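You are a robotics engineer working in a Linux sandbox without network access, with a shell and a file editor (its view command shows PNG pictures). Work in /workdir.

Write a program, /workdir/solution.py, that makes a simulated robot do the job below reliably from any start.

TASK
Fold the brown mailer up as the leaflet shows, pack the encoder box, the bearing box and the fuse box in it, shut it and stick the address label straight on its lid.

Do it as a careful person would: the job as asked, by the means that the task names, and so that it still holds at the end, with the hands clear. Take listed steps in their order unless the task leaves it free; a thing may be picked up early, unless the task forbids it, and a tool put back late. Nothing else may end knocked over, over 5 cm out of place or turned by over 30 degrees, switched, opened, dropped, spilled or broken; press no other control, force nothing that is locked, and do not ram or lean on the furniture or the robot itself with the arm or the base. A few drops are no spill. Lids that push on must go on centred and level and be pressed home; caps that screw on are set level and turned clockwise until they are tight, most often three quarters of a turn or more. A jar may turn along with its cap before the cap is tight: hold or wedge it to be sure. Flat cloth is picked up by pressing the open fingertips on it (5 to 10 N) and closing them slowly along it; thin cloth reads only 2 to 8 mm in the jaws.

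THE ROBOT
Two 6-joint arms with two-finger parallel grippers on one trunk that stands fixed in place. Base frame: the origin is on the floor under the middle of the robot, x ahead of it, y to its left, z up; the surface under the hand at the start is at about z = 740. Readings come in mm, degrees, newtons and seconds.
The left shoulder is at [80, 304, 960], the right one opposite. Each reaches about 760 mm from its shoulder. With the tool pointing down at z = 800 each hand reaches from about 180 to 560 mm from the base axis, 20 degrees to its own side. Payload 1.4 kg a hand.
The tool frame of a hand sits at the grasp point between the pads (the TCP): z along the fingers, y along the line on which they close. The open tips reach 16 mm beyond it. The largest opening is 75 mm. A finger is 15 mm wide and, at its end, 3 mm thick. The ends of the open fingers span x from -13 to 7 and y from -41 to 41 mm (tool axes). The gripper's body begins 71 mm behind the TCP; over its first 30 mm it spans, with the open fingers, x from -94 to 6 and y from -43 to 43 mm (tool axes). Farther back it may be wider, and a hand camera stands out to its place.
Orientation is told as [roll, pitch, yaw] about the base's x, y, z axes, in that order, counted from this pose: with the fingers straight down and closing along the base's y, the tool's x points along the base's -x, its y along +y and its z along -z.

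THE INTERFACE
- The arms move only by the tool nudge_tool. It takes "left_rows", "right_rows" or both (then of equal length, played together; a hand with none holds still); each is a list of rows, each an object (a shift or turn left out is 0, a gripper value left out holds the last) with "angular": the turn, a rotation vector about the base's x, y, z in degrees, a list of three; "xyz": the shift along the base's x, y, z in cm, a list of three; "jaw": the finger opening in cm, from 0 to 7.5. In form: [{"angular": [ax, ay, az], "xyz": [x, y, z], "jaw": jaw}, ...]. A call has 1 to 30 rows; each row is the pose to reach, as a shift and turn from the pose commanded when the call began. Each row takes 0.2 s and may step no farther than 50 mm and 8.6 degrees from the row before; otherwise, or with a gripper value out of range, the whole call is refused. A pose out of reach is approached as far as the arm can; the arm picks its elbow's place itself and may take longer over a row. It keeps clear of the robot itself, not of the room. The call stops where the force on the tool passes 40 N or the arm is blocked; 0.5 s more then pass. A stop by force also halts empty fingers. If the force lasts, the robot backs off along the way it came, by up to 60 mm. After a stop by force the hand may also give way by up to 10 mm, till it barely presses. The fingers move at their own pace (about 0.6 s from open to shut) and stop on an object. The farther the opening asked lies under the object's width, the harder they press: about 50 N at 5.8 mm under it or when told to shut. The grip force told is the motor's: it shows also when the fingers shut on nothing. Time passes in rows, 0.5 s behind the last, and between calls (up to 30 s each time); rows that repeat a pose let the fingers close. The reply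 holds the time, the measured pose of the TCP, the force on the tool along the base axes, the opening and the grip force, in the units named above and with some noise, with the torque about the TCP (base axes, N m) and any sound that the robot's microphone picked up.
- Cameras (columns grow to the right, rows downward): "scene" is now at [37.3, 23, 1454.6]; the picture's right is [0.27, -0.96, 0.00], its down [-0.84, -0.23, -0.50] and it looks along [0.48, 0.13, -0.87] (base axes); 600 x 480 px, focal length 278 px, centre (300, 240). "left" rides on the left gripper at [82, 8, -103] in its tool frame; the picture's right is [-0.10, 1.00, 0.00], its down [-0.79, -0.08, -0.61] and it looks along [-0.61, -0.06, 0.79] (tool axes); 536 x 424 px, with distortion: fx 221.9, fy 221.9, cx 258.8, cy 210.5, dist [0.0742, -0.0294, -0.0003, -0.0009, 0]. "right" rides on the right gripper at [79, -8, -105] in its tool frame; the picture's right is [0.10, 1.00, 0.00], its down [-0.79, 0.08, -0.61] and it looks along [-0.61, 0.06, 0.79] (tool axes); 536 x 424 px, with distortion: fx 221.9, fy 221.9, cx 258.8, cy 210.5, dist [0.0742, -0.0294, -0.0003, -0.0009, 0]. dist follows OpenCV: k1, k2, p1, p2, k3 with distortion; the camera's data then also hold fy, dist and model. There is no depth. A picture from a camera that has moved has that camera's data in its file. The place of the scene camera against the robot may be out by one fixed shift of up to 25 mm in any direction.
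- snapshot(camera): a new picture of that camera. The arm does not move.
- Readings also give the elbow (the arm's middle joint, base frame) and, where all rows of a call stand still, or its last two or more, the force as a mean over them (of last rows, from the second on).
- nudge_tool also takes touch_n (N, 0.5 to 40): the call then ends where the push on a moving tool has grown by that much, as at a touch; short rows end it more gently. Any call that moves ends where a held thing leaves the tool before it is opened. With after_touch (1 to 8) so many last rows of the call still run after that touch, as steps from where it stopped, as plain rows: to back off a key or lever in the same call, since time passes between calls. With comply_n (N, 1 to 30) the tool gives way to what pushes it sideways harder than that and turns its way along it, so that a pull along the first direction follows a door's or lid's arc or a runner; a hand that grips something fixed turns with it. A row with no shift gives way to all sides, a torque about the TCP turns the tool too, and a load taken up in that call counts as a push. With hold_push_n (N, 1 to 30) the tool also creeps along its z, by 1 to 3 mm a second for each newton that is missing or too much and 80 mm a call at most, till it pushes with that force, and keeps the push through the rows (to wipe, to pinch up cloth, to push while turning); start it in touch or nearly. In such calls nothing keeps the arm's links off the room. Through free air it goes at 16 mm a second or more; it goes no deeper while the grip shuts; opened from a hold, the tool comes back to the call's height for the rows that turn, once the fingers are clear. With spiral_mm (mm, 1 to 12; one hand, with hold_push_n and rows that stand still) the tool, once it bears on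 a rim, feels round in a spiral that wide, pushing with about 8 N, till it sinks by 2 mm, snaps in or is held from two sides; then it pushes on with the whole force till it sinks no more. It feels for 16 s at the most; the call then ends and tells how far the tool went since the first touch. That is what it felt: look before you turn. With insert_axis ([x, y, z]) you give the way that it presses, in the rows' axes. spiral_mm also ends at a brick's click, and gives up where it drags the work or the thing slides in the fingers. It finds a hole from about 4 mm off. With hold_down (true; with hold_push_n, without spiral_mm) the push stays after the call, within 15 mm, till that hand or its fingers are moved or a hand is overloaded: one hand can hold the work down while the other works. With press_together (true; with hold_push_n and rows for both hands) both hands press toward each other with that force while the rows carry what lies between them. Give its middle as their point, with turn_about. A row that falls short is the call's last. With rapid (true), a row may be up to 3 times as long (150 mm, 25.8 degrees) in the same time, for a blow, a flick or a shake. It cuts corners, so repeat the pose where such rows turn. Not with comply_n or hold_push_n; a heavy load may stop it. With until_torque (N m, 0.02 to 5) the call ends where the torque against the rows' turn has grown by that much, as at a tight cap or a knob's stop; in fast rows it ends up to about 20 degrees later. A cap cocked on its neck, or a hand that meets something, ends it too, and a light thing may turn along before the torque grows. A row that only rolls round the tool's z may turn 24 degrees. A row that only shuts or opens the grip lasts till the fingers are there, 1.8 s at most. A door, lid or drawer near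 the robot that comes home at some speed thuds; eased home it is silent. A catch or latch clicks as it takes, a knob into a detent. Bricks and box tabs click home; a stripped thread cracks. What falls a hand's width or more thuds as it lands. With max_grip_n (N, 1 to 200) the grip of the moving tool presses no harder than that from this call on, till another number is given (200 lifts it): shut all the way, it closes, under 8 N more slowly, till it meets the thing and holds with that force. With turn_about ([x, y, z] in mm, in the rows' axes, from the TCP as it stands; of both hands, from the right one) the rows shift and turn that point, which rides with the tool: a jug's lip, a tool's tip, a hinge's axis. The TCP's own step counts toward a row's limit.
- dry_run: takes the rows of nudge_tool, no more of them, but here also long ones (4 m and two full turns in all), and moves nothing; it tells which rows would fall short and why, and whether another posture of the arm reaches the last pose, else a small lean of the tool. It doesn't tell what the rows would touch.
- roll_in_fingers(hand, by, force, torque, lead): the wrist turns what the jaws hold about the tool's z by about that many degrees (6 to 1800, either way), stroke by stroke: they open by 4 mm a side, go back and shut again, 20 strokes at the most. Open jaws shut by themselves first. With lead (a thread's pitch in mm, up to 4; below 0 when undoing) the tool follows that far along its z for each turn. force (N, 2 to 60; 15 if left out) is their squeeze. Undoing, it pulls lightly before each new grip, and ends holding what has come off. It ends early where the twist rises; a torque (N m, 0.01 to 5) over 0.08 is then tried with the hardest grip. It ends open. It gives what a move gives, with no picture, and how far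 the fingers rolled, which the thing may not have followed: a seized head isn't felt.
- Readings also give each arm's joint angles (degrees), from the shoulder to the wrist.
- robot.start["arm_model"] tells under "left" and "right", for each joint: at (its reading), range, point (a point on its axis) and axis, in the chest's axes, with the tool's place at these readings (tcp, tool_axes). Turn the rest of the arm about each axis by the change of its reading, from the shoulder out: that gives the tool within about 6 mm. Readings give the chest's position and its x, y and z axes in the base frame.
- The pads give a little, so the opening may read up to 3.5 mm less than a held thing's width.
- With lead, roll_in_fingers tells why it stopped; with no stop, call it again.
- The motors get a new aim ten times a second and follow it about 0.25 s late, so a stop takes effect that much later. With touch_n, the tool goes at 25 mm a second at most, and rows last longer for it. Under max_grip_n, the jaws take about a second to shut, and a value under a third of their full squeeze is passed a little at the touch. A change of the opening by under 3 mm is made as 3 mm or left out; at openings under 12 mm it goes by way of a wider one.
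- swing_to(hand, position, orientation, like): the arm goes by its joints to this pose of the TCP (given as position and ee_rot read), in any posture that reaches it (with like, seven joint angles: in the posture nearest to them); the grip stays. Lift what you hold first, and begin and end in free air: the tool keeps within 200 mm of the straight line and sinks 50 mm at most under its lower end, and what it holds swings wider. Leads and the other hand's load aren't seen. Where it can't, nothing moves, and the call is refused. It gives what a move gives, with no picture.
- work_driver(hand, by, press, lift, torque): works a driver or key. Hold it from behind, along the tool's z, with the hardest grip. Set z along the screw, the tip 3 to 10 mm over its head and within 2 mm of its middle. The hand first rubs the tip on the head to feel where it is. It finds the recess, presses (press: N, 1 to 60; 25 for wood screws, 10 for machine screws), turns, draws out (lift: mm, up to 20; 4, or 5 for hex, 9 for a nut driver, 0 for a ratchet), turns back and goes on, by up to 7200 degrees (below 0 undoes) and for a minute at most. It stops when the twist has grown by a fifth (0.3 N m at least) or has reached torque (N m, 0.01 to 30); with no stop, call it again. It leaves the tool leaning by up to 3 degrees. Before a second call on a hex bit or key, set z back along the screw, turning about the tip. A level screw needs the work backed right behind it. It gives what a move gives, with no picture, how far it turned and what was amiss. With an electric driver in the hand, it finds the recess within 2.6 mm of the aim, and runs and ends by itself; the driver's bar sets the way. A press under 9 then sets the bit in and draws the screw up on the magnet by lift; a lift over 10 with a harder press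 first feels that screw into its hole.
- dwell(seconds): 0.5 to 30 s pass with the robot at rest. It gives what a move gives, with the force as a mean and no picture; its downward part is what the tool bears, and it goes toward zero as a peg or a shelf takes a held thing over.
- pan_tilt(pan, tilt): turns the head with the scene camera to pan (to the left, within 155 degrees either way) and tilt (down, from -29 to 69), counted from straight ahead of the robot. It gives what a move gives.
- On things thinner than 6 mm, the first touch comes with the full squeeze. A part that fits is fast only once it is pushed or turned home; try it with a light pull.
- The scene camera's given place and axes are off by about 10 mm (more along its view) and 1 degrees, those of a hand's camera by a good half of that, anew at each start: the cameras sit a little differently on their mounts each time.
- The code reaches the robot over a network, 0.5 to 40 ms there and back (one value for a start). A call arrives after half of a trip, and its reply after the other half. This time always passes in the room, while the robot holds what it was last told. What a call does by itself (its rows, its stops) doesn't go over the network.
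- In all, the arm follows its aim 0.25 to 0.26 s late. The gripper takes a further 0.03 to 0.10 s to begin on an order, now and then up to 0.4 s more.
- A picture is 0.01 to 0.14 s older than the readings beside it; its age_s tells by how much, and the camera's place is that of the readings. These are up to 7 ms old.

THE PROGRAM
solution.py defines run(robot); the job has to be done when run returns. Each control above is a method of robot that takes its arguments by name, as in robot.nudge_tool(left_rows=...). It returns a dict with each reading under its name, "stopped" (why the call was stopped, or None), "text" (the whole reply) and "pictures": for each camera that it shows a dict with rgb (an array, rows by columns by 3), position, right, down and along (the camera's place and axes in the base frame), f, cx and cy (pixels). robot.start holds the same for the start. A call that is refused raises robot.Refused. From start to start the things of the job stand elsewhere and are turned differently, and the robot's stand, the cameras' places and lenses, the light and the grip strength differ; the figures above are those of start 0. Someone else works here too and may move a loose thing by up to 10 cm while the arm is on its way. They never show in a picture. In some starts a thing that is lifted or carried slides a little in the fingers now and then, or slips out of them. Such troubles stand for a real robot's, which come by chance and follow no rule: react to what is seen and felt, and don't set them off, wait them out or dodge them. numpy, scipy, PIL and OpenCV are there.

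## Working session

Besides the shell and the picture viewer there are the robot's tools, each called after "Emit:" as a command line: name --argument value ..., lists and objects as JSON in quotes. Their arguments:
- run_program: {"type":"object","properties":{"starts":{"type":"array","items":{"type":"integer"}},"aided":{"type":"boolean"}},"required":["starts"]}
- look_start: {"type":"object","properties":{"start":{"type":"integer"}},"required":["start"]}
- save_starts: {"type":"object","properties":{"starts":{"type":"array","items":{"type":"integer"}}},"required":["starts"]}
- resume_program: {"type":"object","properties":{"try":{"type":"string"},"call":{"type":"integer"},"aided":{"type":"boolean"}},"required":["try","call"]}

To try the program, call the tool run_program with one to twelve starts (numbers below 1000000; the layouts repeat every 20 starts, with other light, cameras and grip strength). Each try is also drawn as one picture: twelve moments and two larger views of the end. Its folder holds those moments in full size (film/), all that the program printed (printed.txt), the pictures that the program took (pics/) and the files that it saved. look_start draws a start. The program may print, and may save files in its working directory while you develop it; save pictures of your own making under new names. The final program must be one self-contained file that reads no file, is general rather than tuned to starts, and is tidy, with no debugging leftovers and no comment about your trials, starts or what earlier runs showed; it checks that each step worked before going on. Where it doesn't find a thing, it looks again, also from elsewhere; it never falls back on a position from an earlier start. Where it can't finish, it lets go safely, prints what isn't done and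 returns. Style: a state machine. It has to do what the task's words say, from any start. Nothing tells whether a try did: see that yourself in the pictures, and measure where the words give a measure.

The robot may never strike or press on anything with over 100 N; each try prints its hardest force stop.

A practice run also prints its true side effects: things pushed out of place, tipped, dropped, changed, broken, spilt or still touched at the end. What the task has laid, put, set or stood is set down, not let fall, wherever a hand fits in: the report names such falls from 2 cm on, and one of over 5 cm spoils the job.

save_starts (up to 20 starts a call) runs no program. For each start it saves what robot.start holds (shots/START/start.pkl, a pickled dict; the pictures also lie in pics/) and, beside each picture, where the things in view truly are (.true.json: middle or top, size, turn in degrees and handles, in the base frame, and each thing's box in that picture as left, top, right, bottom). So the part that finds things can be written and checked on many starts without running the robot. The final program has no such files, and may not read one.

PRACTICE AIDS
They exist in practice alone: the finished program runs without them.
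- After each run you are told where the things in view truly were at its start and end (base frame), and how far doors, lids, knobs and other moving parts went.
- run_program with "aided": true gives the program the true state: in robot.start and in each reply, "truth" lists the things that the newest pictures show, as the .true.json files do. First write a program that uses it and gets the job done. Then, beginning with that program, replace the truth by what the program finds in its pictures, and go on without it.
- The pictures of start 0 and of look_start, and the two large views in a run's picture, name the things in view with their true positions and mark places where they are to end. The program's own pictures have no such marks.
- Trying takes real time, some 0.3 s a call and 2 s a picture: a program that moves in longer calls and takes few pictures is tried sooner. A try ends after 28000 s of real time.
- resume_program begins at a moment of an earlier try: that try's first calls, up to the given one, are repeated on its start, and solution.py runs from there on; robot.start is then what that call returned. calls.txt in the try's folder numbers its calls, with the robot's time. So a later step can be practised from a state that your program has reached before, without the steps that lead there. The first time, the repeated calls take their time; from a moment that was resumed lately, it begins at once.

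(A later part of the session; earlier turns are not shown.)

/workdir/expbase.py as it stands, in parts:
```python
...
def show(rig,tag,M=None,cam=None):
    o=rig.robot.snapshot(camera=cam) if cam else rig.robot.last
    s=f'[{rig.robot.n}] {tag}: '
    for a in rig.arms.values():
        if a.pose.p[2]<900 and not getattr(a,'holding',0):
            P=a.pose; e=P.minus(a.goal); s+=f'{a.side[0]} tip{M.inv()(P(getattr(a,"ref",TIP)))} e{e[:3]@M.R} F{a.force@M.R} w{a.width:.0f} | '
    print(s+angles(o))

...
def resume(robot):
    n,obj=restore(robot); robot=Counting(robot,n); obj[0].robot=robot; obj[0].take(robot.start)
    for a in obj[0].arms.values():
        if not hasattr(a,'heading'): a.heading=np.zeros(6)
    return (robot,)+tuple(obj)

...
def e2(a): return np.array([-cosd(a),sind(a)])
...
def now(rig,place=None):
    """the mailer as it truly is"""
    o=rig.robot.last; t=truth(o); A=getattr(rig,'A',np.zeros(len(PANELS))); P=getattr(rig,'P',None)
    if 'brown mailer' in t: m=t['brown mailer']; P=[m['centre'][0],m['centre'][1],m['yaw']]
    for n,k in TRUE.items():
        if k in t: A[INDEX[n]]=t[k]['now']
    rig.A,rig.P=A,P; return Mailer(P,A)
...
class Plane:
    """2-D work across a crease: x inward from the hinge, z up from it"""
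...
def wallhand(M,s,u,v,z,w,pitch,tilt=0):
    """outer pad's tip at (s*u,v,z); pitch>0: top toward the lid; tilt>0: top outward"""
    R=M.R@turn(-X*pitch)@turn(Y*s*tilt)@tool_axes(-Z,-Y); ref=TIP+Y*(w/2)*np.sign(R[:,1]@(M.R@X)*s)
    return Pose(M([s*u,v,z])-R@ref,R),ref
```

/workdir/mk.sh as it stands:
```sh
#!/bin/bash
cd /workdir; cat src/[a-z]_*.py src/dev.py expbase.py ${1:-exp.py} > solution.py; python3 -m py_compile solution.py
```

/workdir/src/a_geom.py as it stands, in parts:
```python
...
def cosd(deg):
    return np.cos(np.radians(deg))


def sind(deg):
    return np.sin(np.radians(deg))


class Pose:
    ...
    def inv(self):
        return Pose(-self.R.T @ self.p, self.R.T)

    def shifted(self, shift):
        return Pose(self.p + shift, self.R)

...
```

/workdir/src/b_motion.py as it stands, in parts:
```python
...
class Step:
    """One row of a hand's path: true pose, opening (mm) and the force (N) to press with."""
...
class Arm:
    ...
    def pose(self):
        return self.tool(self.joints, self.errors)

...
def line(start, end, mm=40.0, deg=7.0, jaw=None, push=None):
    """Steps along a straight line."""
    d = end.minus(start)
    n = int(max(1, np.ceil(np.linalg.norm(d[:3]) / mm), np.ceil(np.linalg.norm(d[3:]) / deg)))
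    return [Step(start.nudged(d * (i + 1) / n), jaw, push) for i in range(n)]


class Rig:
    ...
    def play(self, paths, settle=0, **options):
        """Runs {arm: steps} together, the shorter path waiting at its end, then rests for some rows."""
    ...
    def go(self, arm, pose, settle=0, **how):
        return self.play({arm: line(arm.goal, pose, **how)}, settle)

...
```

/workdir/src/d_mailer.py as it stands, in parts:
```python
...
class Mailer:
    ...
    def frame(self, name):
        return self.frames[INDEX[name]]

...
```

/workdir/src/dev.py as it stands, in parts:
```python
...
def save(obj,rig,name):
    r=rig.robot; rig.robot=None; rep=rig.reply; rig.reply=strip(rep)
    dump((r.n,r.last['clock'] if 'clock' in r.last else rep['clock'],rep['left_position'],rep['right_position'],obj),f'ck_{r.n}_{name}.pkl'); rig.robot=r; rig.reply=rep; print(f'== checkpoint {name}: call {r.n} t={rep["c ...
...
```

Emit:
resume_program --try "074_start4" --call 140 --aided true

```text
start 4: the program ran to its end; ended at 268 s after 12 calls; force stops 0; side effects: parcel is still touched; parcel left side is still touched; parcel left inner is still touched; picture: runs/075_start4/film.png
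truly, at the start (base frame, mm): brown mailer middle [381.0, 39.0, 741.0], turned -94.0 degrees; encoder box middle [578.0, 373.0, 748.0], turned 28.0 degrees; brown mailer inside top [385.0, 39.0, 743.0], turned -94.0 degrees; bearing box middle [576.0, 457.0, 748.0], turned 180.0 degrees; fuse box middle [517.0, 258.0, 748.0], turned -120.0 degrees; address label middle [377.0, -287.0, 815.0], turned -67.0 degrees; label feeder middle [420.0, -268.0, 777.0], turned -67.0 degrees; brown mailer right inner wall middle [368.0, -165.0, 741.0], turned to -0.0 degrees (shut 90.0, open 0.0); brown mailer right wall top middle [371.0, -126.0, 741.0], turned to -0.0 degrees (shut 90.0, open 0.0); brown mailer right outer wall middle [373.0, -86.0, 741.0], turned to -0.0 degrees (shut 90.0, open 0.0); brown mailer right front ear middle [293.0, -61.0, 741.0], turned to -0.0 degrees (shut 90.0, open 0.0); brown mailer right back ear middle [456.0, -71.0, 741.0], turned to 0.0 degrees (shut 90.0, open 0.0); brown mailer left inner wall middle [394.0, 242.0, 741.0], turned to -0.0 degrees (shut 90.0, open 0.0); brown mailer right lid wing middle [537.0, -74.0, 741.0], turned to 0.0 degrees (shut 90.0, open 0.0)
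truly, at the end (base frame, mm): brown mailer middle [416.0, 90.0, 742.0], turned -86.0 degrees; encoder box middle [578.0, 373.0, 748.0], turned 28.0 degrees; brown mailer inside top [420.0, 90.0, 743.0], turned -86.0 degrees; bearing box middle [576.0, 457.0, 748.0], turned 180.0 degrees; fuse box middle [327.0, 523.0, 748.0], turned -155.0 degrees; brown mailer left outer wall middle [409.0, 182.0, 778.0], turned to 83.1 degrees (shut 90.0, open 0.0); brown mailer left inner wall middle [410.0, 172.0, 788.0], turned to 145.8 degrees (shut 90.0, open 0.0); brown mailer left front ear middle [352.0, 172.0, 780.0], turned to 83.9 degrees (shut 90.0, open 0.0); brown mailer right front ear middle [353.0, -20.0, 765.0], turned to 0.1 degrees (shut 90.0, open 0.0); brown mailer left wall top middle [409.0, 186.0, 818.0], turned to 19.7 degrees (shut 90.0, open 0.0); brown mailer right outer wall middle [426.0, -35.0, 742.0], turned to 0.4 degrees (shut 90.0, open 0.0); brown mailer left back ear middle [467.0, 181.0, 781.0], turned to 84.0 degrees (shut 90.0, open 0.0); brown mailer front wall middle [344.0, 84.0, 766.0], turned to 43.4 degrees (shut 90.0, open 0.0); brown mailer right wall top middle [429.0, -74.0, 742.0], turned to -0.0 degrees (shut 90.0, open 0.0); brown mailer right back ear middle [495.0, -10.0, 766.0], turned to 0.1 degrees (shut 90.0, open 0.0); brown mailer back wall middle [489.0, 95.0, 767.0], turned to 44.2 degrees (shut 90.0, open 0.0)
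truly, parts that move: brown mailer right inner wall turns from 90 (shut) to 0 (open) degrees: -0 at the start, -0 to -0 on the way, -0 at the end; brown mailer right wall top turns from 90 (shut) to 0 (open) degrees: -0 at the start, -0 to -0 on the way, -0 at the end; brown mailer right outer wall turns from 90 (shut) to 0 (open) degrees: -0 at the start, -0 to 0.7 on the way, 0.4 at the end; brown mailer right front ear turns from 90 (shut) to 0 (open) degrees: -0 at the start, -0 to 0.1 on the way, 0.1 at the end; brown mailer right back ear turns from 90 (shut) to 0 (open) degrees: 0 at the start, 0 to 0.2 on the way, 0.1 at the end; brown mailer left inner wall turns from 90 (shut) to 0 (open) degrees: -0 at the start, -0 to 154.9 on the way, 145.8 at the end; brown mailer right lid wing turns from 90 (shut) to 0 (open) degrees: 0 at the start, 0 to 0 on the way, 0 at the end; brown mailer front wall turns from 90 (shut) to 0 (open) degrees: 44.5 at the start, 43.4 to 44.5 on the way, 43.4 at the end
restored /workdir/runs/074_start4/ck_140_up.pkl 0.1
[141] pitched: l tip[-93.1 -23.4  21.3] e[-3.3  7.  -0.5] F[-2.8 -6.5  1.6] w28 | M[416, 90, 741] -86 t0 F=43 B=44 Lo=86 Lt=8 Li=152 Lfe=86 Lbe=86 Ro=1
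[142] z16: l tip[-93.8 -26.6  18.7] e[-4.   4.1  2.7] F[-3.8 -4.6  3.3] w28 | M[416, 90, 741] -86 t0 F=43 B=44 Lo=85 Lt=8 Li=154 Lfe=86 Lbe=86 Ro=1
[143] z12: l tip[-93.2 -26.1  18.8] e[-3.5  4.6  6.9] F[-2.2 -0.5  9. ] w28 | M[416, 90, 741] -86 t0 F=43 B=44 Lo=85 Lt=8 Li=154 Lfe=86 Lbe=86 Ro=1
[144] z10: l tip[-93.1 -26.4  19.6] e[-3.3  4.3  9.7] F[-2.5 -1.7 14.4] w28 | M[416, 90, 741] -86 t0 F=43 B=44 Lo=86 Lt=8 Li=154 Lfe=86 Lbe=86 Ro=1
[145] z9: l tip[-94.4 -26.3  19.9] e[-4.5  4.4 10.8] F[-2.6 -5.7 20.5] w28 | M[416, 90, 741] -86 t0 F=43 B=44 Lo=85 Lt=8 Li=155 Lfe=85 Lbe=85 Ro=1
[146] z8: l tip[-96.1 -26.5  20.3] e[-6.   4.2 12. ] F[-2.7 -5.5 27.2] w28 | M[416, 90, 741] -86 t0 F=43 B=44 Lo=84 Lt=9 Li=155 Lfe=85 Lbe=85 Ro=1
[147] pressed: l tip[-96.1 -26.5  20.3] e[-6.   4.2 12. ] F[-2.7 -5.5 27.2] w28 | M[416, 90, 741] -86 t0 F=43 B=44 Lo=84 Lt=9 Li=155 Lfe=85 Lbe=85 Ro=1
[148] w20: l tip[-91.5 -24.4  18.1] e[-1.3  5.9 10.1] F[ 2.1 -0.4 24.2] w19 | M[416, 90, 741] -86 t0 F=43 B=44 Lo=88 Lt=13 Li=155 Lfe=88 Lbe=88
[149] w14: l tip[-89.  -24.4  18.3] e[ 1.2  6.  10.3] F[ 4.4  1.1 23.2] w16 | M[416, 90, 741] -86 t0 F=43 B=44 Lo=89 Lt=16 Li=154 Lfe=89 Lbe=89
[150] w10: l tip[-87.9 -24.5  18.1] e[ 2.2  5.8 10.2] F[ 4.   2.3 23.5] w13 | M[416, 90, 741] -86 t0 F=43 B=44 Lo=90 Lt=24 Li=148 Lfe=89 Lbe=89
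[152] open: l tip[-88.2 -26.1  17.9] e[-0.3 -1.5 -0.2] F[-3.  -7.8  0.5] w28 | M[416, 90, 742] -86 t0 F=43 B=44 Lo=83 Lt=20 Li=146 Lfe=84 Lbe=84
OUT OF REACH left -2.0 [391.8 171.  865.8]
aborted
```

```bash
cd /workdir; cat > exp.py <<'EOF'
def main(robot):
    robot,rig,*M=resume(robot); L,R=rig.left,rig.right
    M=now(rig).pose
    def S(v,z,w,p,N=0,jaw=None):
        P,L.ref=wallhand(M,-1,89.7,v,z,w,p); return Step(P,jaw=w if jaw is None else jaw,push=-Z*N)
    keys=np.array([(0,40,56,0),(-16,32,40,10),(-31,22,28,21),(-31,19,16,21)],float)
    rig.play({L:[S(*(k0+(k1-k0)*x)) for k0,k1 in zip(keys,keys[1:]) for x in np.arange(1,5)/4]},settle=1); show(rig,'pitched',M)
    for k in range(3):
        rig.play({L:[S(-29,17,10,21,5,0)]},settle=4); show(rig,f'pinch',M)
        rig.play({L:[S(-29,14,10,21,25,0)]},settle=2); show(rig,f'press',M)
        rig.play({L:[S(-29,14,12,21,25,14)]},settle=4); show(rig,f'ease',M)
        rig.play({L:[S(-29,14,10,21,25,0)]},settle=4); show(rig,f'pinch pressed',M)
    rig.play({L:[Step(L.pose)]},settle=1)
    rig.play({L:[Step(L.goal,jaw=30)]*2},settle=1,max_grip_n=200); show(rig,'open',M)
    rig.go(L,S(0,110,30,0).pose,mm=20,settle=1)
    show(rig,'off',now(rig).pose,'scene')
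    save((rig,M),rig,'closed')
EOF
./mk.sh
```

```text
(no output)
```

Emit:
resume_program --try "074_start4" --call 140 --aided true

```text
start 4: the program ran to its end; ended at 261 s after 4 calls; force stops 1, the hardest at 40 N; side effects: parcel is still touched; parcel left inner is still touched; parcel left roll is still touched; picture: runs/076_start4/film.png
truly, at the start (base frame, mm): brown mailer middle [381.0, 39.0, 741.0], turned -94.0 degrees; encoder box middle [578.0, 373.0, 748.0], turned 28.0 degrees; brown mailer inside top [385.0, 39.0, 743.0], turned -94.0 degrees; bearing box middle [576.0, 457.0, 748.0], turned 180.0 degrees; fuse box middle [517.0, 258.0, 748.0], turned -120.0 degrees; address label middle [377.0, -287.0, 815.0], turned -67.0 degrees; label feeder middle [420.0, -268.0, 777.0], turned -67.0 degrees; brown mailer right inner wall middle [368.0, -165.0, 741.0], turned to -0.0 degrees (shut 90.0, open 0.0); brown mailer right wall top middle [371.0, -126.0, 741.0], turned to -0.0 degrees (shut 90.0, open 0.0); brown mailer right outer wall middle [373.0, -86.0, 741.0], turned to -0.0 degrees (shut 90.0, open 0.0); brown mailer right front ear middle [293.0, -61.0, 741.0], turned to -0.0 degrees (shut 90.0, open 0.0); brown mailer right back ear middle [456.0, -71.0, 741.0], turned to 0.0 degrees (shut 90.0, open 0.0); brown mailer left inner wall middle [394.0, 242.0, 741.0], turned to -0.0 degrees (shut 90.0, open 0.0); brown mailer right lid wing middle [537.0, -74.0, 741.0], turned to 0.0 degrees (shut 90.0, open 0.0)
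truly, at the end (base frame, mm): brown mailer middle [416.0, 90.0, 741.0], turned -86.0 degrees; encoder box middle [578.0, 373.0, 748.0], turned 28.0 degrees; brown mailer inside top [420.0, 90.0, 743.0], turned -86.0 degrees; bearing box middle [576.0, 457.0, 748.0], turned 180.0 degrees; fuse box middle [327.0, 523.0, 748.0], turned -155.0 degrees; brown mailer left outer wall middle [410.0, 180.0, 778.0], turned to 86.7 degrees (shut 90.0, open 0.0); brown mailer left inner wall middle [410.0, 172.0, 781.0], turned to 104.3 degrees (shut 90.0, open 0.0); brown mailer right front ear middle [353.0, -20.0, 766.0], turned to 0.1 degrees (shut 90.0, open 0.0); brown mailer left wall top middle [410.0, 179.0, 816.0], turned to 72.7 degrees (shut 90.0, open 0.0); brown mailer left front ear middle [352.0, 171.0, 780.0], turned to 86.8 degrees (shut 90.0, open 0.0); brown mailer right outer wall middle [426.0, -35.0, 742.0], turned to 0.6 degrees (shut 90.0, open 0.0); brown mailer left back ear middle [467.0, 180.0, 780.0], turned to 86.8 degrees (shut 90.0, open 0.0); brown mailer front wall middle [344.0, 85.0, 766.0], turned to 43.5 degrees (shut 90.0, open 0.0); brown mailer right wall top middle [429.0, -74.0, 742.0], turned to 0.0 degrees (shut 90.0, open 0.0); brown mailer right back ear middle [496.0, -10.0, 766.0], turned to 0.2 degrees (shut 90.0, open 0.0); brown mailer back wall middle [489.0, 95.0, 767.0], turned to 43.7 degrees (shut 90.0, open 0.0)
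truly, parts that move: brown mailer right inner wall turns from 90 (shut) to 0 (open) degrees: -0 at the start, -0 to -0 on the way, -0 at the end; brown mailer right wall top turns from 90 (shut) to 0 (open) degrees: -0 at the start, -0 to -0 on the way, 0 at the end; brown mailer right outer wall turns from 90 (shut) to 0 (open) degrees: -0 at the start, -0 to 0.7 on the way, 0.6 at the end; brown mailer right front ear turns from 90 (shut) to 0 (open) degrees: -0 at the start, -0 to 0.1 on the way, 0.1 at the end; brown mailer right back ear turns from 90 (shut) to 0 (open) degrees: 0 at the start, 0 to 0.2 on the way, 0.2 at the end; brown mailer left inner wall turns from 90 (shut) to 0 (open) degrees: -0 at the start, -0 to 154.4 on the way, 104.3 at the end; brown mailer right lid wing turns from 90 (shut) to 0 (open) degrees: 0 at the start, 0 to 0 on the way, 0 at the end; brown mailer front wall turns from 90 (shut) to 0 (open) degrees: 44.5 at the start, 43.4 to 44.5 on the way, 43.5 at the end
restored /workdir/runs/074_start4/ck_140_up.pkl 0.1
[141] pitched: l tip[-90.  -22.5  20.9] e[-0.2  7.9  2.1] F[1.6 1.8 2.7] w15 | M[416, 90, 741] -86 t0 F=43 B=44 Lo=90 Lt=15 Li=154 Lfe=89 Lbe=89 Ro=1
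[142] pinch: l tip[-89.8 -22.4  21.1] e[-0.3  6.2  4.3] F[-0.1  0.7  7.4] w10 | M[416, 90, 741] -86 t0 F=44 B=44 Lo=90 Lt=39 Li=138 Lfe=90 Lbe=90 Ro=1
[143] press: l tip[-90.2 -22.7  22. ] e[-0.6  5.9  8.2] F[-2.1 -3.1 29.6] w8 | M[416, 90, 741] -86 t0 F=44 B=44 Lo=90 Lt=49 Li=129 Lfe=90 Lbe=90 Ro=1
call cut short: stopped in row 1 (left hand): the force on the tool passed its limit at 40 N (the readings are from after the stop); the commanded pose is now the measured one []
aborted
```

```bash
cd /workdir; cat > exp.py <<'EOF'
def main(robot):
    robot,rig,*M=resume(robot); L,R=rig.left,rig.right
    M=now(rig).pose
    def S(v,z,w,p,N=0,jaw=None):
        P,L.ref=wallhand(M,-1,89.7,v,z,w,p); return Step(P,jaw=w if jaw is None else jaw,push=-Z*N)
    keys=np.array([(0,40,56,0),(-16,32,40,10),(-31,22,28,21),(-31,19,16,21)],float)
    rig.play({L:[S(*(k0+(k1-k0)*x)) for k0,k1 in zip(keys,keys[1:]) for x in np.arange(1,5)/4]},settle=1); show(rig,'pitched',M)
    for k in range(2):
        rig.play({L:[S(-26,17,10,21,5,0)]},settle=4); show(rig,f'pinch',M)
        rig.play({L:[S(-26,15,10,21,16,0)]},settle=1); show(rig,f'press',M)
        rig.play({L:[S(-26,15,12,21,16,14)]},settle=4); show(rig,f'ease',M)
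        rig.play({L:[S(-26,15,10,21,16,0)]},settle=4); show(rig,f'pinch pressed',M)
    rig.play({L:[Step(L.pose)]},settle=1)
    rig.play({L:[Step(L.goal,jaw=30)]*2},settle=1,max_grip_n=200); show(rig,'open',M)
    rig.go(L,S(0,110,30,0).pose,mm=20,settle=1)
    show(rig,'off',now(rig).pose,'scene')
    save((rig,M),rig,'closed')
EOF
./mk.sh
```

```text
(no output)
```

Emit:
resume_program --try "074_start4" --call 140 --aided true

```text
start 4: the program ran to its end; ended at 273 s after 13 calls; force stops 0; side effects: parcel is still touched; picture: runs/077_start4/film.png
truly, at the start (base frame, mm): brown mailer middle [381.0, 39.0, 741.0], turned -94.0 degrees; encoder box middle [578.0, 373.0, 748.0], turned 28.0 degrees; brown mailer inside top [385.0, 39.0, 743.0], turned -94.0 degrees; bearing box middle [576.0, 457.0, 748.0], turned 180.0 degrees; fuse box middle [517.0, 258.0, 748.0], turned -120.0 degrees; address label middle [377.0, -287.0, 815.0], turned -67.0 degrees; label feeder middle [420.0, -268.0, 777.0], turned -67.0 degrees; brown mailer right inner wall middle [368.0, -165.0, 741.0], turned to -0.0 degrees (shut 90.0, open 0.0); brown mailer right wall top middle [371.0, -126.0, 741.0], turned to -0.0 degrees (shut 90.0, open 0.0); brown mailer right outer wall middle [373.0, -86.0, 741.0], turned to -0.0 degrees (shut 90.0, open 0.0); brown mailer right front ear middle [293.0, -61.0, 741.0], turned to -0.0 degrees (shut 90.0, open 0.0); brown mailer right back ear middle [456.0, -71.0, 741.0], turned to 0.0 degrees (shut 90.0, open 0.0); brown mailer left inner wall middle [394.0, 242.0, 741.0], turned to -0.0 degrees (shut 90.0, open 0.0); brown mailer right lid wing middle [537.0, -74.0, 741.0], turned to 0.0 degrees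 (shut 90.0, open 0.0)
truly, at the end (base frame, mm): brown mailer middle [416.0, 90.0, 741.0], turned -86.0 degrees; encoder box middle [578.0, 373.0, 748.0], turned 28.0 degrees; brown mailer inside top [420.0, 90.0, 743.0], turned -86.0 degrees; bearing box middle [576.0, 457.0, 748.0], turned 180.0 degrees; brown mailer right front ear middle [352.0, -20.0, 765.0], turned to 0.1 degrees (shut 90.0, open 0.0); brown mailer right outer wall middle [425.0, -35.0, 742.0], turned to 0.6 degrees (shut 90.0, open 0.0); brown mailer left inner wall middle [409.0, 189.0, 809.0], turned to 83.5 degrees (shut 90.0, open 0.0); brown mailer front wall middle [344.0, 85.0, 766.0], turned to 43.3 degrees (shut 90.0, open 0.0); brown mailer right wall top middle [428.0, -75.0, 742.0], turned to 0.0 degrees (shut 90.0, open 0.0); brown mailer left wall top middle [407.0, 225.0, 801.0], turned to 39.3 degrees (shut 90.0, open 0.0); brown mailer right back ear middle [495.0, -10.0, 766.0], turned to 0.1 degrees (shut 90.0, open 0.0); brown mailer left outer wall middle [408.0, 201.0, 770.0], turned to 50.0 degrees (shut 90.0, open 0.0); brown mailer left back ear middle [468.0, 190.0, 778.0], turned to 57.1 degrees (shut 90.0, open 0.0); brown mailer left front ear middle [349.0, 181.0, 778.0], turned to 56.4 degrees (shut 90.0, open 0.0); brown mailer right inner wall middle [431.0, -113.0, 743.0], turned to -0.1 degrees (shut 90.0, open 0.0); brown mailer back wall middle [489.0, 95.0, 767.0], turned to 45.1 degrees (shut 90.0, open 0.0)
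truly, parts that move: brown mailer right inner wall turns from 90 (shut) to 0 (open) degrees: -0 at the start, -0.1 to -0 on the way, -0.1 at the end; brown mailer right wall top turns from 90 (shut) to 0 (open) degrees: -0 at the start, -0 to -0 on the way, 0 at the end; brown mailer right outer wall turns from 90 (shut) to 0 (open) degrees: -0 at the start, -0 to 0.7 on the way, 0.6 at the end; brown mailer right front ear turns from 90 (shut) to 0 (open) degrees: -0 at the start, -0 to 0.1 on the way, 0.1 at the end; brown mailer right back ear turns from 90 (shut) to 0 (open) degrees: 0 at the start, 0 to 0.2 on the way, 0.1 at the end; brown mailer left inner wall turns from 90 (shut) to 0 (open) degrees: -0 at the start, -0 to 154.4 on the way, 83.5 at the end; brown mailer right lid wing turns from 90 (shut) to 0 (open) degrees: 0 at the start, 0 to 0 on the way, 0 at the end; brown mailer front wall turns from 90 (shut) to 0 (open) degrees: 44.5 at the start, 43.3 to 44.5 on the way, 43.3 at the end
restored /workdir/runs/074_start4/ck_140_up.pkl 0.1
[141] pitched: l tip[-90.  -22.5  20.9] e[-0.2  7.9  2.1] F[1.6 1.8 2.7] w15 | M[416, 90, 741] -86 t0 F=43 B=44 Lo=90 Lt=15 Li=154 Lfe=89 Lbe=89 Ro=1
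[142] pinch: l tip[-89.6 -22.   20.7] e[0.  3.9 3.8] F[-0.9 -2.7  5.8] w9 | M[417, 90, 741] -86 t0 F=44 B=44 Lo=90 Lt=42 Li=136 Lfe=90 Lbe=90 Ro=1
[143] press: l tip[-90.3 -22.   21.7] e[-0.6  3.8  6.8] F[-0.9  0.8 20.4] w8 | M[416, 90, 741] -86 t0 F=44 B=44 Lo=90 Lt=48 Li=130 Lfe=90 Lbe=90 Ro=1
[144] ease: l tip[-90.8 -16.9  14.4] e[-1.1  8.5 -0.4] F[-0.8 -0.5 20.7] w13 | M[416, 90, 741] -86 t0 F=44 B=44 Lo=87 Lt=55 Li=122 Lfe=87 Lbe=87
[145] pinch pressed: l tip[-90.4 -17.1  14.3] e[-0.6  8.3 -0.5] F[-1.  -1.1 17.7] w8 | M[416, 90, 741] -86 t0 F=44 B=44 Lo=90 Lt=54 Li=125 Lfe=90 Lbe=90
[146] pinch: l tip[-91.6 -17.7  12.5] e[-1.7  7.7 -4.3] F[2.2 7.9 1.3] w8 | M[416, 90, 741] -86 t0 F=44 B=44 Lo=90 Lt=55 Li=125 Lfe=89 Lbe=89
[147] press: l tip[-90.7 -17.2  14.4] e[-0.8  8.2 -0.4] F[-1.7 -1.9 17.6] w8 | M[416, 90, 741] -86 t0 F=44 B=44 Lo=90 Lt=55 Li=125 Lfe=90 Lbe=90
[148] ease: l tip[-90.5 -15.7  11.7] e[-0.7  9.6 -3. ] F[-0.6 -2.  17. ] w15 | M[416, 90, 741] -86 t0 F=44 B=44 Lo=87 Lt=74 Li=104 Lfe=87 Lbe=87
[149] pinch pressed: l tip[-90.9 -16.   11.1] e[-1.   9.3 -3.7] F[ 2.4  5.  14.2] w8 | M[416, 90, 741] -86 t0 F=44 B=44 Lo=89 Lt=71 Li=109 Lfe=89 Lbe=89
[151] open: l tip[-91.2 -17.   11. ] e[-0.3 -0.9 -0.1] F[1.1 2.8 0.1] w30 | M[416, 90, 741] -86 t0 F=44 B=44 Lo=80 Lt=59 Li=111 Lfe=81 Lbe=81
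[153] off: l tip[-88.8   1.5 110.8] e[0.8 1.4 0.9] F[ 1.7  6.4 -0.5] w30 | M[416, 90, 741] -86 t0 F=43 B=45 Lo=50 Lt=39 Li=84 Lfe=56 Lbe=57
== checkpoint closed: call 153 t=273.0
```

```bash
cd /workdir; cat >> expbase.py <<'EOF'
def tab(rig,s=-1):
    m=now(rig); a=[m[(k,s)] for k in('outer','top','inner')]; p=m.pose.inv()(m.frame(('inner',s))([s*239.4,0,-1.5]))
    return f'ang{np.array(a)} end u{abs(p[0]):.1f} z{p[2]:.1f}'
EOF
cat > exp.py <<'EOF'
def main(robot):
    robot,rig,*M=resume(robot); L,R=rig.left,rig.right
    M=now(rig).pose
    def S(v,z,w,p,N=0,jaw=None,u=89.7):
        P,L.ref=wallhand(M,-1,u,v,z,w,p); return Step(P,jaw=w if jaw is None else jaw,push=-Z*N)
    def sh(t): show(rig,f'{t} sq{L.squeeze:.0f} w{L.width:.1f} {tab(rig)}',M)
    keys=np.array([(0,40,56,0),(-16,32,40,10),(-31,22,28,21),(-31,19,16,21)],float)
    rig.play({L:[S(*(k0+(k1-k0)*x)) for k0,k1 in zip(keys,keys[1:]) for x in np.arange(1,5)/4]},settle=1); sh('pitched')
    rig.play({L:[S(-26,17,10,21,5,0)]},settle=4); sh(f'pinch')
    rig.play({L:[S(-26,14,10,21,16,0)]},settle=1); sh(f'press')
    rig.play({L:[S(-26,12,12,21,18,14)]},settle=4); sh(f'ease')
    rig.play({L:[S(-26,11,12,21,20,14)]},settle=2); sh(f'ease')
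    save((rig,M),rig,'eased')
    for G in (4,8,14,25):
        rig.play({L:[S(-24,10,10,21,20,0)]},settle=5,max_grip_n=G); sh(f'pinch {G}')
    show(rig,'pic',M,'right'); show(rig,'pic',M,'left')
    rig.play({L:[Step(L.pose)]},settle=1)
    rig.play({L:[Step(L.goal,jaw=30)]*2},settle=1,max_grip_n=200); sh('open')
EOF
./mk.sh
```

```text
(no output)
```

Emit:
resume_program --try "074_start4" --call 140 --aided true

```text
start 4: the program ran to its end; ended at 260 s after 4 calls; force stops 1, the hardest at 40 N; side effects: parcel is still touched; parcel left inner is still touched; parcel left roll is still touched; picture: runs/078_start4/film.png
truly, at the start (base frame, mm): brown mailer middle [381.0, 39.0, 741.0], turned -94.0 degrees; encoder box middle [578.0, 373.0, 748.0], turned 28.0 degrees; brown mailer inside top [385.0, 39.0, 743.0], turned -94.0 degrees; bearing box middle [576.0, 457.0, 748.0], turned 180.0 degrees; fuse box middle [517.0, 258.0, 748.0], turned -120.0 degrees; address label middle [377.0, -287.0, 815.0], turned -67.0 degrees; label feeder middle [420.0, -268.0, 777.0], turned -67.0 degrees; brown mailer right inner wall middle [368.0, -165.0, 741.0], turned to -0.0 degrees (shut 90.0, open 0.0); brown mailer right wall top middle [371.0, -126.0, 741.0], turned to -0.0 degrees (shut 90.0, open 0.0); brown mailer right outer wall middle [373.0, -86.0, 741.0], turned to -0.0 degrees (shut 90.0, open 0.0); brown mailer right front ear middle [293.0, -61.0, 741.0], turned to -0.0 degrees (shut 90.0, open 0.0); brown mailer right back ear middle [456.0, -71.0, 741.0], turned to 0.0 degrees (shut 90.0, open 0.0); brown mailer left inner wall middle [394.0, 242.0, 741.0], turned to -0.0 degrees (shut 90.0, open 0.0);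 brown mailer right lid wing middle [537.0, -74.0, 741.0], turned to 0.0 degrees (shut 90.0, open 0.0)
truly, at the end (base frame, mm): brown mailer middle [416.0, 90.0, 741.0], turned -86.0 degrees; encoder box middle [578.0, 373.0, 748.0], turned 28.0 degrees; brown mailer inside top [420.0, 90.0, 743.0], turned -86.0 degrees; bearing box middle [576.0, 457.0, 748.0], turned 180.0 degrees; fuse box middle [327.0, 523.0, 748.0], turned -155.0 degrees; brown mailer left outer wall middle [410.0, 181.0, 778.0], turned to 84.8 degrees (shut 90.0, open 0.0); brown mailer left inner wall middle [410.0, 172.0, 783.0], turned to 116.4 degrees (shut 90.0, open 0.0); brown mailer left front ear middle [353.0, 172.0, 780.0], turned to 85.3 degrees (shut 90.0, open 0.0); brown mailer right front ear middle [353.0, -20.0, 766.0], turned to 0.1 degrees (shut 90.0, open 0.0); brown mailer left wall top middle [410.0, 182.0, 816.0], turned to 57.1 degrees (shut 90.0, open 0.0); brown mailer right outer wall middle [426.0, -35.0, 742.0], turned to 0.6 degrees (shut 90.0, open 0.0); brown mailer left back ear middle [467.0, 180.0, 780.0], turned to 85.3 degrees (shut 90.0, open 0.0); brown mailer front wall middle [344.0, 85.0, 766.0], turned to 43.5 degrees (shut 90.0, open 0.0); brown mailer right wall top middle [428.0, -74.0, 742.0], turned to 0.0 degrees (shut 90.0, open 0.0); brown mailer right back ear middle [495.0, -10.0, 766.0], turned to 0.2 degrees (shut 90.0, open 0.0); brown mailer back wall middle [489.0, 95.0, 767.0], turned to 44.4 degrees (shut 90.0, open 0.0)
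truly, parts that move: brown mailer right inner wall turns from 90 (shut) to 0 (open) degrees: -0 at the start, -0 to -0 on the way, -0 at the end; brown mailer right wall top turns from 90 (shut) to 0 (open) degrees: -0 at the start, -0 to -0 on the way, 0 at the end; brown mailer right outer wall turns from 90 (shut) to 0 (open) degrees: -0 at the start, -0 to 0.7 on the way, 0.6 at the end; brown mailer right front ear turns from 90 (shut) to 0 (open) degrees: -0 at the start, -0 to 0.1 on the way, 0.1 at the end; brown mailer right back ear turns from 90 (shut) to 0 (open) degrees: 0 at the start, 0 to 0.2 on the way, 0.2 at the end; brown mailer left inner wall turns from 90 (shut) to 0 (open) degrees: -0 at the start, -0 to 154.4 on the way, 116.4 at the end; brown mailer right lid wing turns from 90 (shut) to 0 (open) degrees: 0 at the start, 0 to 0 on the way, 0 at the end; brown mailer front wall turns from 90 (shut) to 0 (open) degrees: 44.5 at the start, 43.4 to 44.5 on the way, 43.5 at the end
restored /workdir/runs/074_start4/ck_140_up.pkl 0.1
[141] pitched sq2 w15.4 ang[ 89.5  15.4 154.4] end u73.8 z8.1: l tip[-90.  -22.5  20.9] e[-0.2  7.9  2.1] F[1.6 1.8 2.7] w15 | M[416, 90, 741] -86 t0 F=43 B=44 Lo=90 Lt=15 Li=154 Lfe=89 Lbe=89 Ro=1
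[142] pinch sq60 w9.1 ang[ 90.2  41.6 135.6] end u80.1 z5.4: l tip[-89.6 -22.   20.7] e[0.  3.9 3.8] F[-0.9 -2.7  5.8] w9 | M[417, 90, 741] -86 t0 F=44 B=44 Lo=90 Lt=42 Li=136 Lfe=90 Lbe=90 Ro=1
[143] press sq60 w8.4 ang[ 90.2  48.3 130.3] end u81.3 z4.8: l tip[-90.2 -22.2  21.8] e[-0.5  3.7  7.8] F[-1.   0.8 20.6] w8 | M[416, 90, 741] -86 t0 F=44 B=44 Lo=90 Lt=48 Li=130 Lfe=90 Lbe=90 Ro=1
call cut short: stopped in row 2 (left hand): the force on the tool passed its limit at 40 N (the readings are from after the stop); the commanded pose is now the measured one []
aborted
```

```bash
cd /workdir; cat > exp.py <<'EOF'
def main(robot):
    robot,rig,*M=resume(robot); L,R=rig.left,rig.right
    M=now(rig).pose
    def S(v,z,w,p,N=0,jaw=None,u=89.7):
        P,L.ref=wallhand(M,-1,u,v,z,w,p); return Step(P,jaw=w if jaw is None else jaw,push=-Z*N)
    def sh(t): show(rig,f'{t} sq{L.squeeze:.0f} w{L.width:.1f} {tab(rig)}',M)
    keys=np.array([(0,40,56,0),(-16,32,40,10),(-31,22,28,21),(-31,17,18,21)],float)
    rig.play({L:[S(*(k0+(k1-k0)*x)) for k0,k1 in zip(keys,keys[1:]) for x in np.arange(1,5)/4]},settle=1); sh('pitched')
    rig.play({L:[S(-26,15,10,21,8,0)]},settle=4); sh(f'pinch')
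    rig.play({L:[S(-26,13,12,21,8,13)]},settle=3); sh(f'ease')
    rig.play({L:[S(-26,12,12,21,14,13)]},settle=1); sh(f'ease')
    rig.play({L:[S(-26,11,12,21,20,13)]},settle=1); sh(f'ease')
    save((rig,M),rig,'eased')
    for G in (4,8,14,25):
        rig.play({L:[S(-24,10,10,21,20,0)]},settle=5,max_grip_n=G); sh(f'pinch {G}')
    show(rig,'pic',M,'right'); show(rig,'pic',M,'left')
    rig.play({L:[Step(L.pose)]},settle=1)
    rig.play({L:[Step(L.goal,jaw=30)]*2},settle=1,max_grip_n=200); sh('open')
EOF
./mk.sh
```

```text
(no output)
```

Emit:
resume_program --try "074_start4" --call 140 --aided true

```text
start 4: the program ran to its end; ended at 272 s after 13 calls; force stops 0; side effects: parcel is still touched; parcel left side is still touched; parcel left inner is still touched; picture: runs/079_start4/film.png
truly, at the start (base frame, mm): brown mailer middle [381.0, 39.0, 741.0], turned -94.0 degrees; encoder box middle [578.0, 373.0, 748.0], turned 28.0 degrees; brown mailer inside top [385.0, 39.0, 743.0], turned -94.0 degrees; bearing box middle [576.0, 457.0, 748.0], turned 180.0 degrees; fuse box middle [517.0, 258.0, 748.0], turned -120.0 degrees; address label middle [377.0, -287.0, 815.0], turned -67.0 degrees; label feeder middle [420.0, -268.0, 777.0], turned -67.0 degrees; brown mailer right inner wall middle [368.0, -165.0, 741.0], turned to -0.0 degrees (shut 90.0, open 0.0); brown mailer right wall top middle [371.0, -126.0, 741.0], turned to -0.0 degrees (shut 90.0, open 0.0); brown mailer right outer wall middle [373.0, -86.0, 741.0], turned to -0.0 degrees (shut 90.0, open 0.0); brown mailer right front ear middle [293.0, -61.0, 741.0], turned to -0.0 degrees (shut 90.0, open 0.0); brown mailer right back ear middle [456.0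, -71.0, 741.0], turned to 0.0 degrees (shut 90.0, open 0.0); brown mailer left inner wall middle [394.0, 242.0, 741.0], turned to -0.0 degrees (shut 90.0, open 0.0); brown mailer right lid wing middle [537.0, -74.0, 741.0], turned to 0.0 degrees (shut 90.0, open 0.0)
truly, at the end (base frame, mm): brown mailer middle [417.0, 90.0, 741.0], turned -86.0 degrees; encoder box middle [578.0, 373.0, 748.0], turned 28.0 degrees; brown mailer inside top [420.0, 90.0, 743.0], turned -86.0 degrees; bearing box middle [576.0, 457.0, 748.0], turned 180.0 degrees; fuse box middle [327.0, 523.0, 748.0], turned -155.0 degrees; brown mailer left outer wall middle [410.0, 184.0, 778.0], turned to 81.1 degrees (shut 90.0, open 0.0); brown mailer left inner wall middle [410.0, 173.0, 786.0], turned to 126.8 degrees (shut 90.0, open 0.0); brown mailer left front ear middle [352.0, 173.0, 780.0], turned to 82.4 degrees (shut 90.0, open 0.0); brown mailer left wall top middle [409.0, 187.0, 817.0], turned to 41.3 degrees (shut 90.0, open 0.0); brown mailer right front ear middle [353.0, -20.0, 765.0], turned to 0.1 degrees (shut 90.0, open 0.0); brown mailer right outer wall middle [426.0, -35.0, 742.0], turned to 0.6 degrees (shut 90.0, open 0.0); brown mailer left back ear middle [467.0, 181.0, 780.0], turned to 82.5 degrees (shut 90.0, open 0.0); brown mailer front wall middle [344.0, 85.0, 766.0], turned to 43.5 degrees (shut 90.0, open 0.0); brown mailer right wall top middle [429.0, -74.0, 742.0], turned to 0.0 degrees (shut 90.0, open 0.0); brown mailer right back ear middle [495.0, -10.0, 766.0], turned to 0.1 degrees (shut 90.0, open 0.0); brown mailer back wall middle [489.0, 95.0, 767.0], turned to 44.3 degrees (shut 90.0, open 0.0)
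truly, parts that move: brown mailer right inner wall turns from 90 (shut) to 0 (open) degrees: -0 at the start, -0 to -0 on the way, -0 at the end; brown mailer right wall top turns from 90 (shut) to 0 (open) degrees: -0 at the start, -0 to -0 on the way, 0 at the end; brown mailer right outer wall turns from 90 (shut) to 0 (open) degrees: -0 at the start, -0 to 0.7 on the way, 0.6 at the end; brown mailer right front ear turns from 90 (shut) to 0 (open) degrees: -0 at the start, -0 to 0.1 on the way, 0.1 at the end; brown mailer right back ear turns from 90 (shut) to 0 (open) degrees: 0 at the start, 0 to 0.2 on the way, 0.1 at the end; brown mailer left inner wall turns from 90 (shut) to 0 (open) degrees: -0 at the start, -0 to 154.5 on the way, 126.8 at the end; brown mailer right lid wing turns from 90 (shut) to 0 (open) degrees: 0 at the start, 0 to 0 on the way, 0 at the end; brown mailer front wall turns from 90 (shut) to 0 (open) degrees: 44.5 at the start, 43.4 to 44.5 on the way, 43.5 at the end
restored /workdir/runs/074_start4/ck_140_up.pkl 0.1
[141] pitched sq2 w17.3 ang[ 88.3  13.9 154.5] end u72.5 z8.8: l tip[-91.1 -22.6  20.8] e[-1.3  7.8  4. ] F[1.6 1.8 3.1] w17 | M[416, 90, 741] -86 t0 F=43 B=44 Lo=88 Lt=14 Li=154 Lfe=88 Lbe=88 Ro=1
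[142] pinch sq60 w9.1 ang[ 90.2  42.3 135.1] end u80.3 z5.3: l tip[-89.4 -21.4  20.4] e[0.2 4.3 5.5] F[-1.8 -5.3 10.2] w9 | M[416, 90, 741] -86 t0 F=44 B=44 Lo=90 Lt=42 Li=135 Lfe=90 Lbe=90 Ro=1
[143] ease sq4 w13.6 ang[ 88.2  37.2 136.7] end u76.7 z6.5: l tip[-89.6 -20.1  16.7] e[-0.1  5.6  3.9] F[-0.4  0.7 12.6] w14 | M[416, 90, 741] -86 t0 F=44 B=44 Lo=88 Lt=37 Li=137 Lfe=88 Lbe=88
[144] ease sq4 w13.5 ang[ 88.3  37.3 136.8] end u76.9 z6.4: l tip[-89.9 -20.6  17.7] e[-0.3  5.1  5.9] F[-0.9  0.7 18.2] w14 | M[416, 90, 741] -86 t0 F=44 B=44 Lo=88 Lt=37 Li=137 Lfe=88 Lbe=88
[145] ease sq3 w13.4 ang[ 88.7  37.9 136.5] end u77.2 z6.2: l tip[-89.4 -20.9  17.8] e[0.3 4.8 7. ] F[-2.  -3.6 25. ] w13 | M[416, 90, 741] -86 t0 F=44 B=44 Lo=89 Lt=38 Li=136 Lfe=88 Lbe=88
== checkpoint eased: call 145 t=261.8
[146] pinch 4 sq2 w13.3 ang[ 88.4  42.8 132.3] end u77.6 z5.8: l tip[-88.7 -20.7  17.5] e[1.1 3.1 7.6] F[ -1.7 -10.6  22.9] w13 | M[416, 90, 741] -86 t0 F=44 B=44 Lo=88 Lt=43 Li=132 Lfe=88 Lbe=88
[147] pinch 8 sq36 w9.2 ang[ 90.1  46.4 131.7] end u80.8 z5.0: l tip[-89.8 -20.5  17.6] e[0.  3.2 7.7] F[ 1.4 -1.3 23.8] w9 | M[417, 90, 741] -86 t0 F=44 B=44 Lo=90 Lt=46 Li=132 Lfe=89 Lbe=89
[148] pinch 14 sq33 w8.7 ang[ 90.1  51.  127.9] end u81.5 z4.5: l tip[-90.3 -20.5  17.3] e[-0.4  3.2  7.3] F[ 1.6  0.7 23.7] w9 | M[417, 90, 741] -86 t0 F=44 B=44 Lo=90 Lt=51 Li=128 Lfe=89 Lbe=89
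[149] pinch 25 sq31 w8.5 ang[ 90.1  53.8 125.5] end u81.8 z4.3: l tip[-90.6 -20.4  17.1] e[-0.7  3.3  7.1] F[ 1.6  0.1 23.7] w8 | M[417, 90, 741] -86 t0 F=44 B=44 Lo=90 Lt=54 Li=126 Lfe=89 Lbe=89
[150] pic: l tip[-90.6 -20.4  17.1] e[-0.7  3.3  7.1] F[ 1.6  0.1 23.7] w8 | M[417, 90, 741] -86 t0 F=44 B=44 Lo=90 Lt=54 Li=126 Lfe=89 Lbe=89
[151] pic: l tip[-90.6 -20.4  17.1] e[-0.7  3.3  7.1] F[ 1.6  0.1 23.7] w8 | M[417, 90, 741] -86 t0 F=44 B=44 Lo=90 Lt=54 Li=126 Lfe=89 Lbe=89
[153] open sq2 w28.1 ang[ 81.1  41.3 126.8] end u70.5 z9.8: l tip[-89.9 -21.4  16.8] e[ 0.6 -0.9 -0.3] F[ 0.8  3.1 -2.5] w28 | M[417, 90, 741] -86 t0 F=44 B=44 Lo=81 Lt=41 Li=127 Lfe=82 Lbe=82
```

```bash
cd /workdir; cat >> expbase.py <<'EOF'
def push3(s,keys,rows=4,approach=True):
    """closed fingers behind the inner wall; keys (Lo,Lt,Li,r,tilt)"""
    rig,arm,P,W,M=s.rig,s.arm,s.P,s.W,s.M; n=lambda a:e2(a+90)
    def st(o,t,i,r,tilt,f=0):
        a=o+t+i; p=73*e2(o)+7*e2(o+t)+r*e2(a)-n(a)*(1.5+3*abs(sind(a+90-(180+tilt-90)))*0+3*abs(cosd(a-90+tilt)))
        return Step(P(np.maximum(p,[-999,2.5]),tilt,0),jaw=0,push=W(n(a)*f*50/r))
    keys=np.array(keys,float); S=st(*keys[0]).pose
    if approach: rig.play({arm:line(arm.goal,S.shifted(Z*25),jaw=0)+line(S.shifted(Z*25),S,mm=10)},settle=1); show(rig,'behind',M)
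    for k0,k1 in zip(keys,keys[1:]):
        rig.play({arm:[st(*(k0+(k1-k0)*x),f=(k1[:3].sum()>k0[:3].sum())) for x in np.arange(1,rows+1)/rows]},settle=1); show(rig,f'chain{k1}',M)
def vclose2(pl,t1,t2,deep=(32,58,64),r=52,w=54):
    rig,L,M=pl.rig,pl.arm,pl.M; t=45
    def st(a,t,d,w,gap=0):
        c=73*e2(a)-1.5*e2(a+90); f=np.array([sind(t),-cosd(t)]); y=np.array([cosd(t),sind(t)])
        return Step(pl.P(c+f*d-y*gap,t,w),jaw=w)
    def sh(t): show(rig,f'{t} sq{L.squeeze:.0f} w{L.width:.1f} {tab(rig,int(np.sign(pl.out[0])))}',M)
    arc=lambda b:(t1,t,r*sind(b-90-t),w,w-r*cosd(b-90-t)); b0=min(t1+t2-25,120)
    S=st(*arc(b0)).pose
    rig.play({L:line(L.goal,S.shifted(Z*60+M.R@pl.out*15),jaw=w)+line(S.shifted(Z*60+M.R@pl.out*15),S,mm=20)},settle=1); sh('ready')
    keys=np.array([arc(b0),arc((b0+148)/2),arc(148),(t1+10,45,20,w,0),(65,27,25,56,0),(90,2,deep[0],56,0),(90,1,deep[1],38,0),(90,0,deep[2],22,0),(90,0,deep[2],12,0)],float)
    for k0,k1 in zip(keys,keys[1:]):
        rig.play({L:[st(*(k0+(k1-k0)*x)) for x in np.arange(1,5)/4]},settle=1); sh(f'close{k1}')
    rig.play({L:[Step(L.goal,jaw=0)]},settle=3); sh('pinch')
    rig.play({L:[Step(L.goal,jaw=30)]*2},settle=1); sh('open')
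    rig.go(L,L.goal.shifted(Z*95),mm=20,settle=1); sh('off')
EOF
cat > exp.py <<'EOF'
def main(robot):
    robot,rig,*M=resume(robot); L,R=rig.left,rig.right
    M=now(rig).pose
    pl=Plane(rig,L,M,(-88.2,-5),-X,-Y)
    push3(pl,[(0,0,0,90,42),(0,0,0,60,42),(15,5,28,55,42),(50,8,35,45,42),(75,8,35,22,42),(92,10,40,18,35),(92,40,40,22,30),(92,70,40,27,20),(92,95,45,33,10),(70,50,25,40,10),(50,40,15,45,15)])
    rig.go(L,L.goal.shifted(Z*30+Y*30))
    show(rig,'off',now(rig).pose,'scene')
    save((rig,M),rig,'curled')
EOF
./mk.sh
```

```text
(no output)
```

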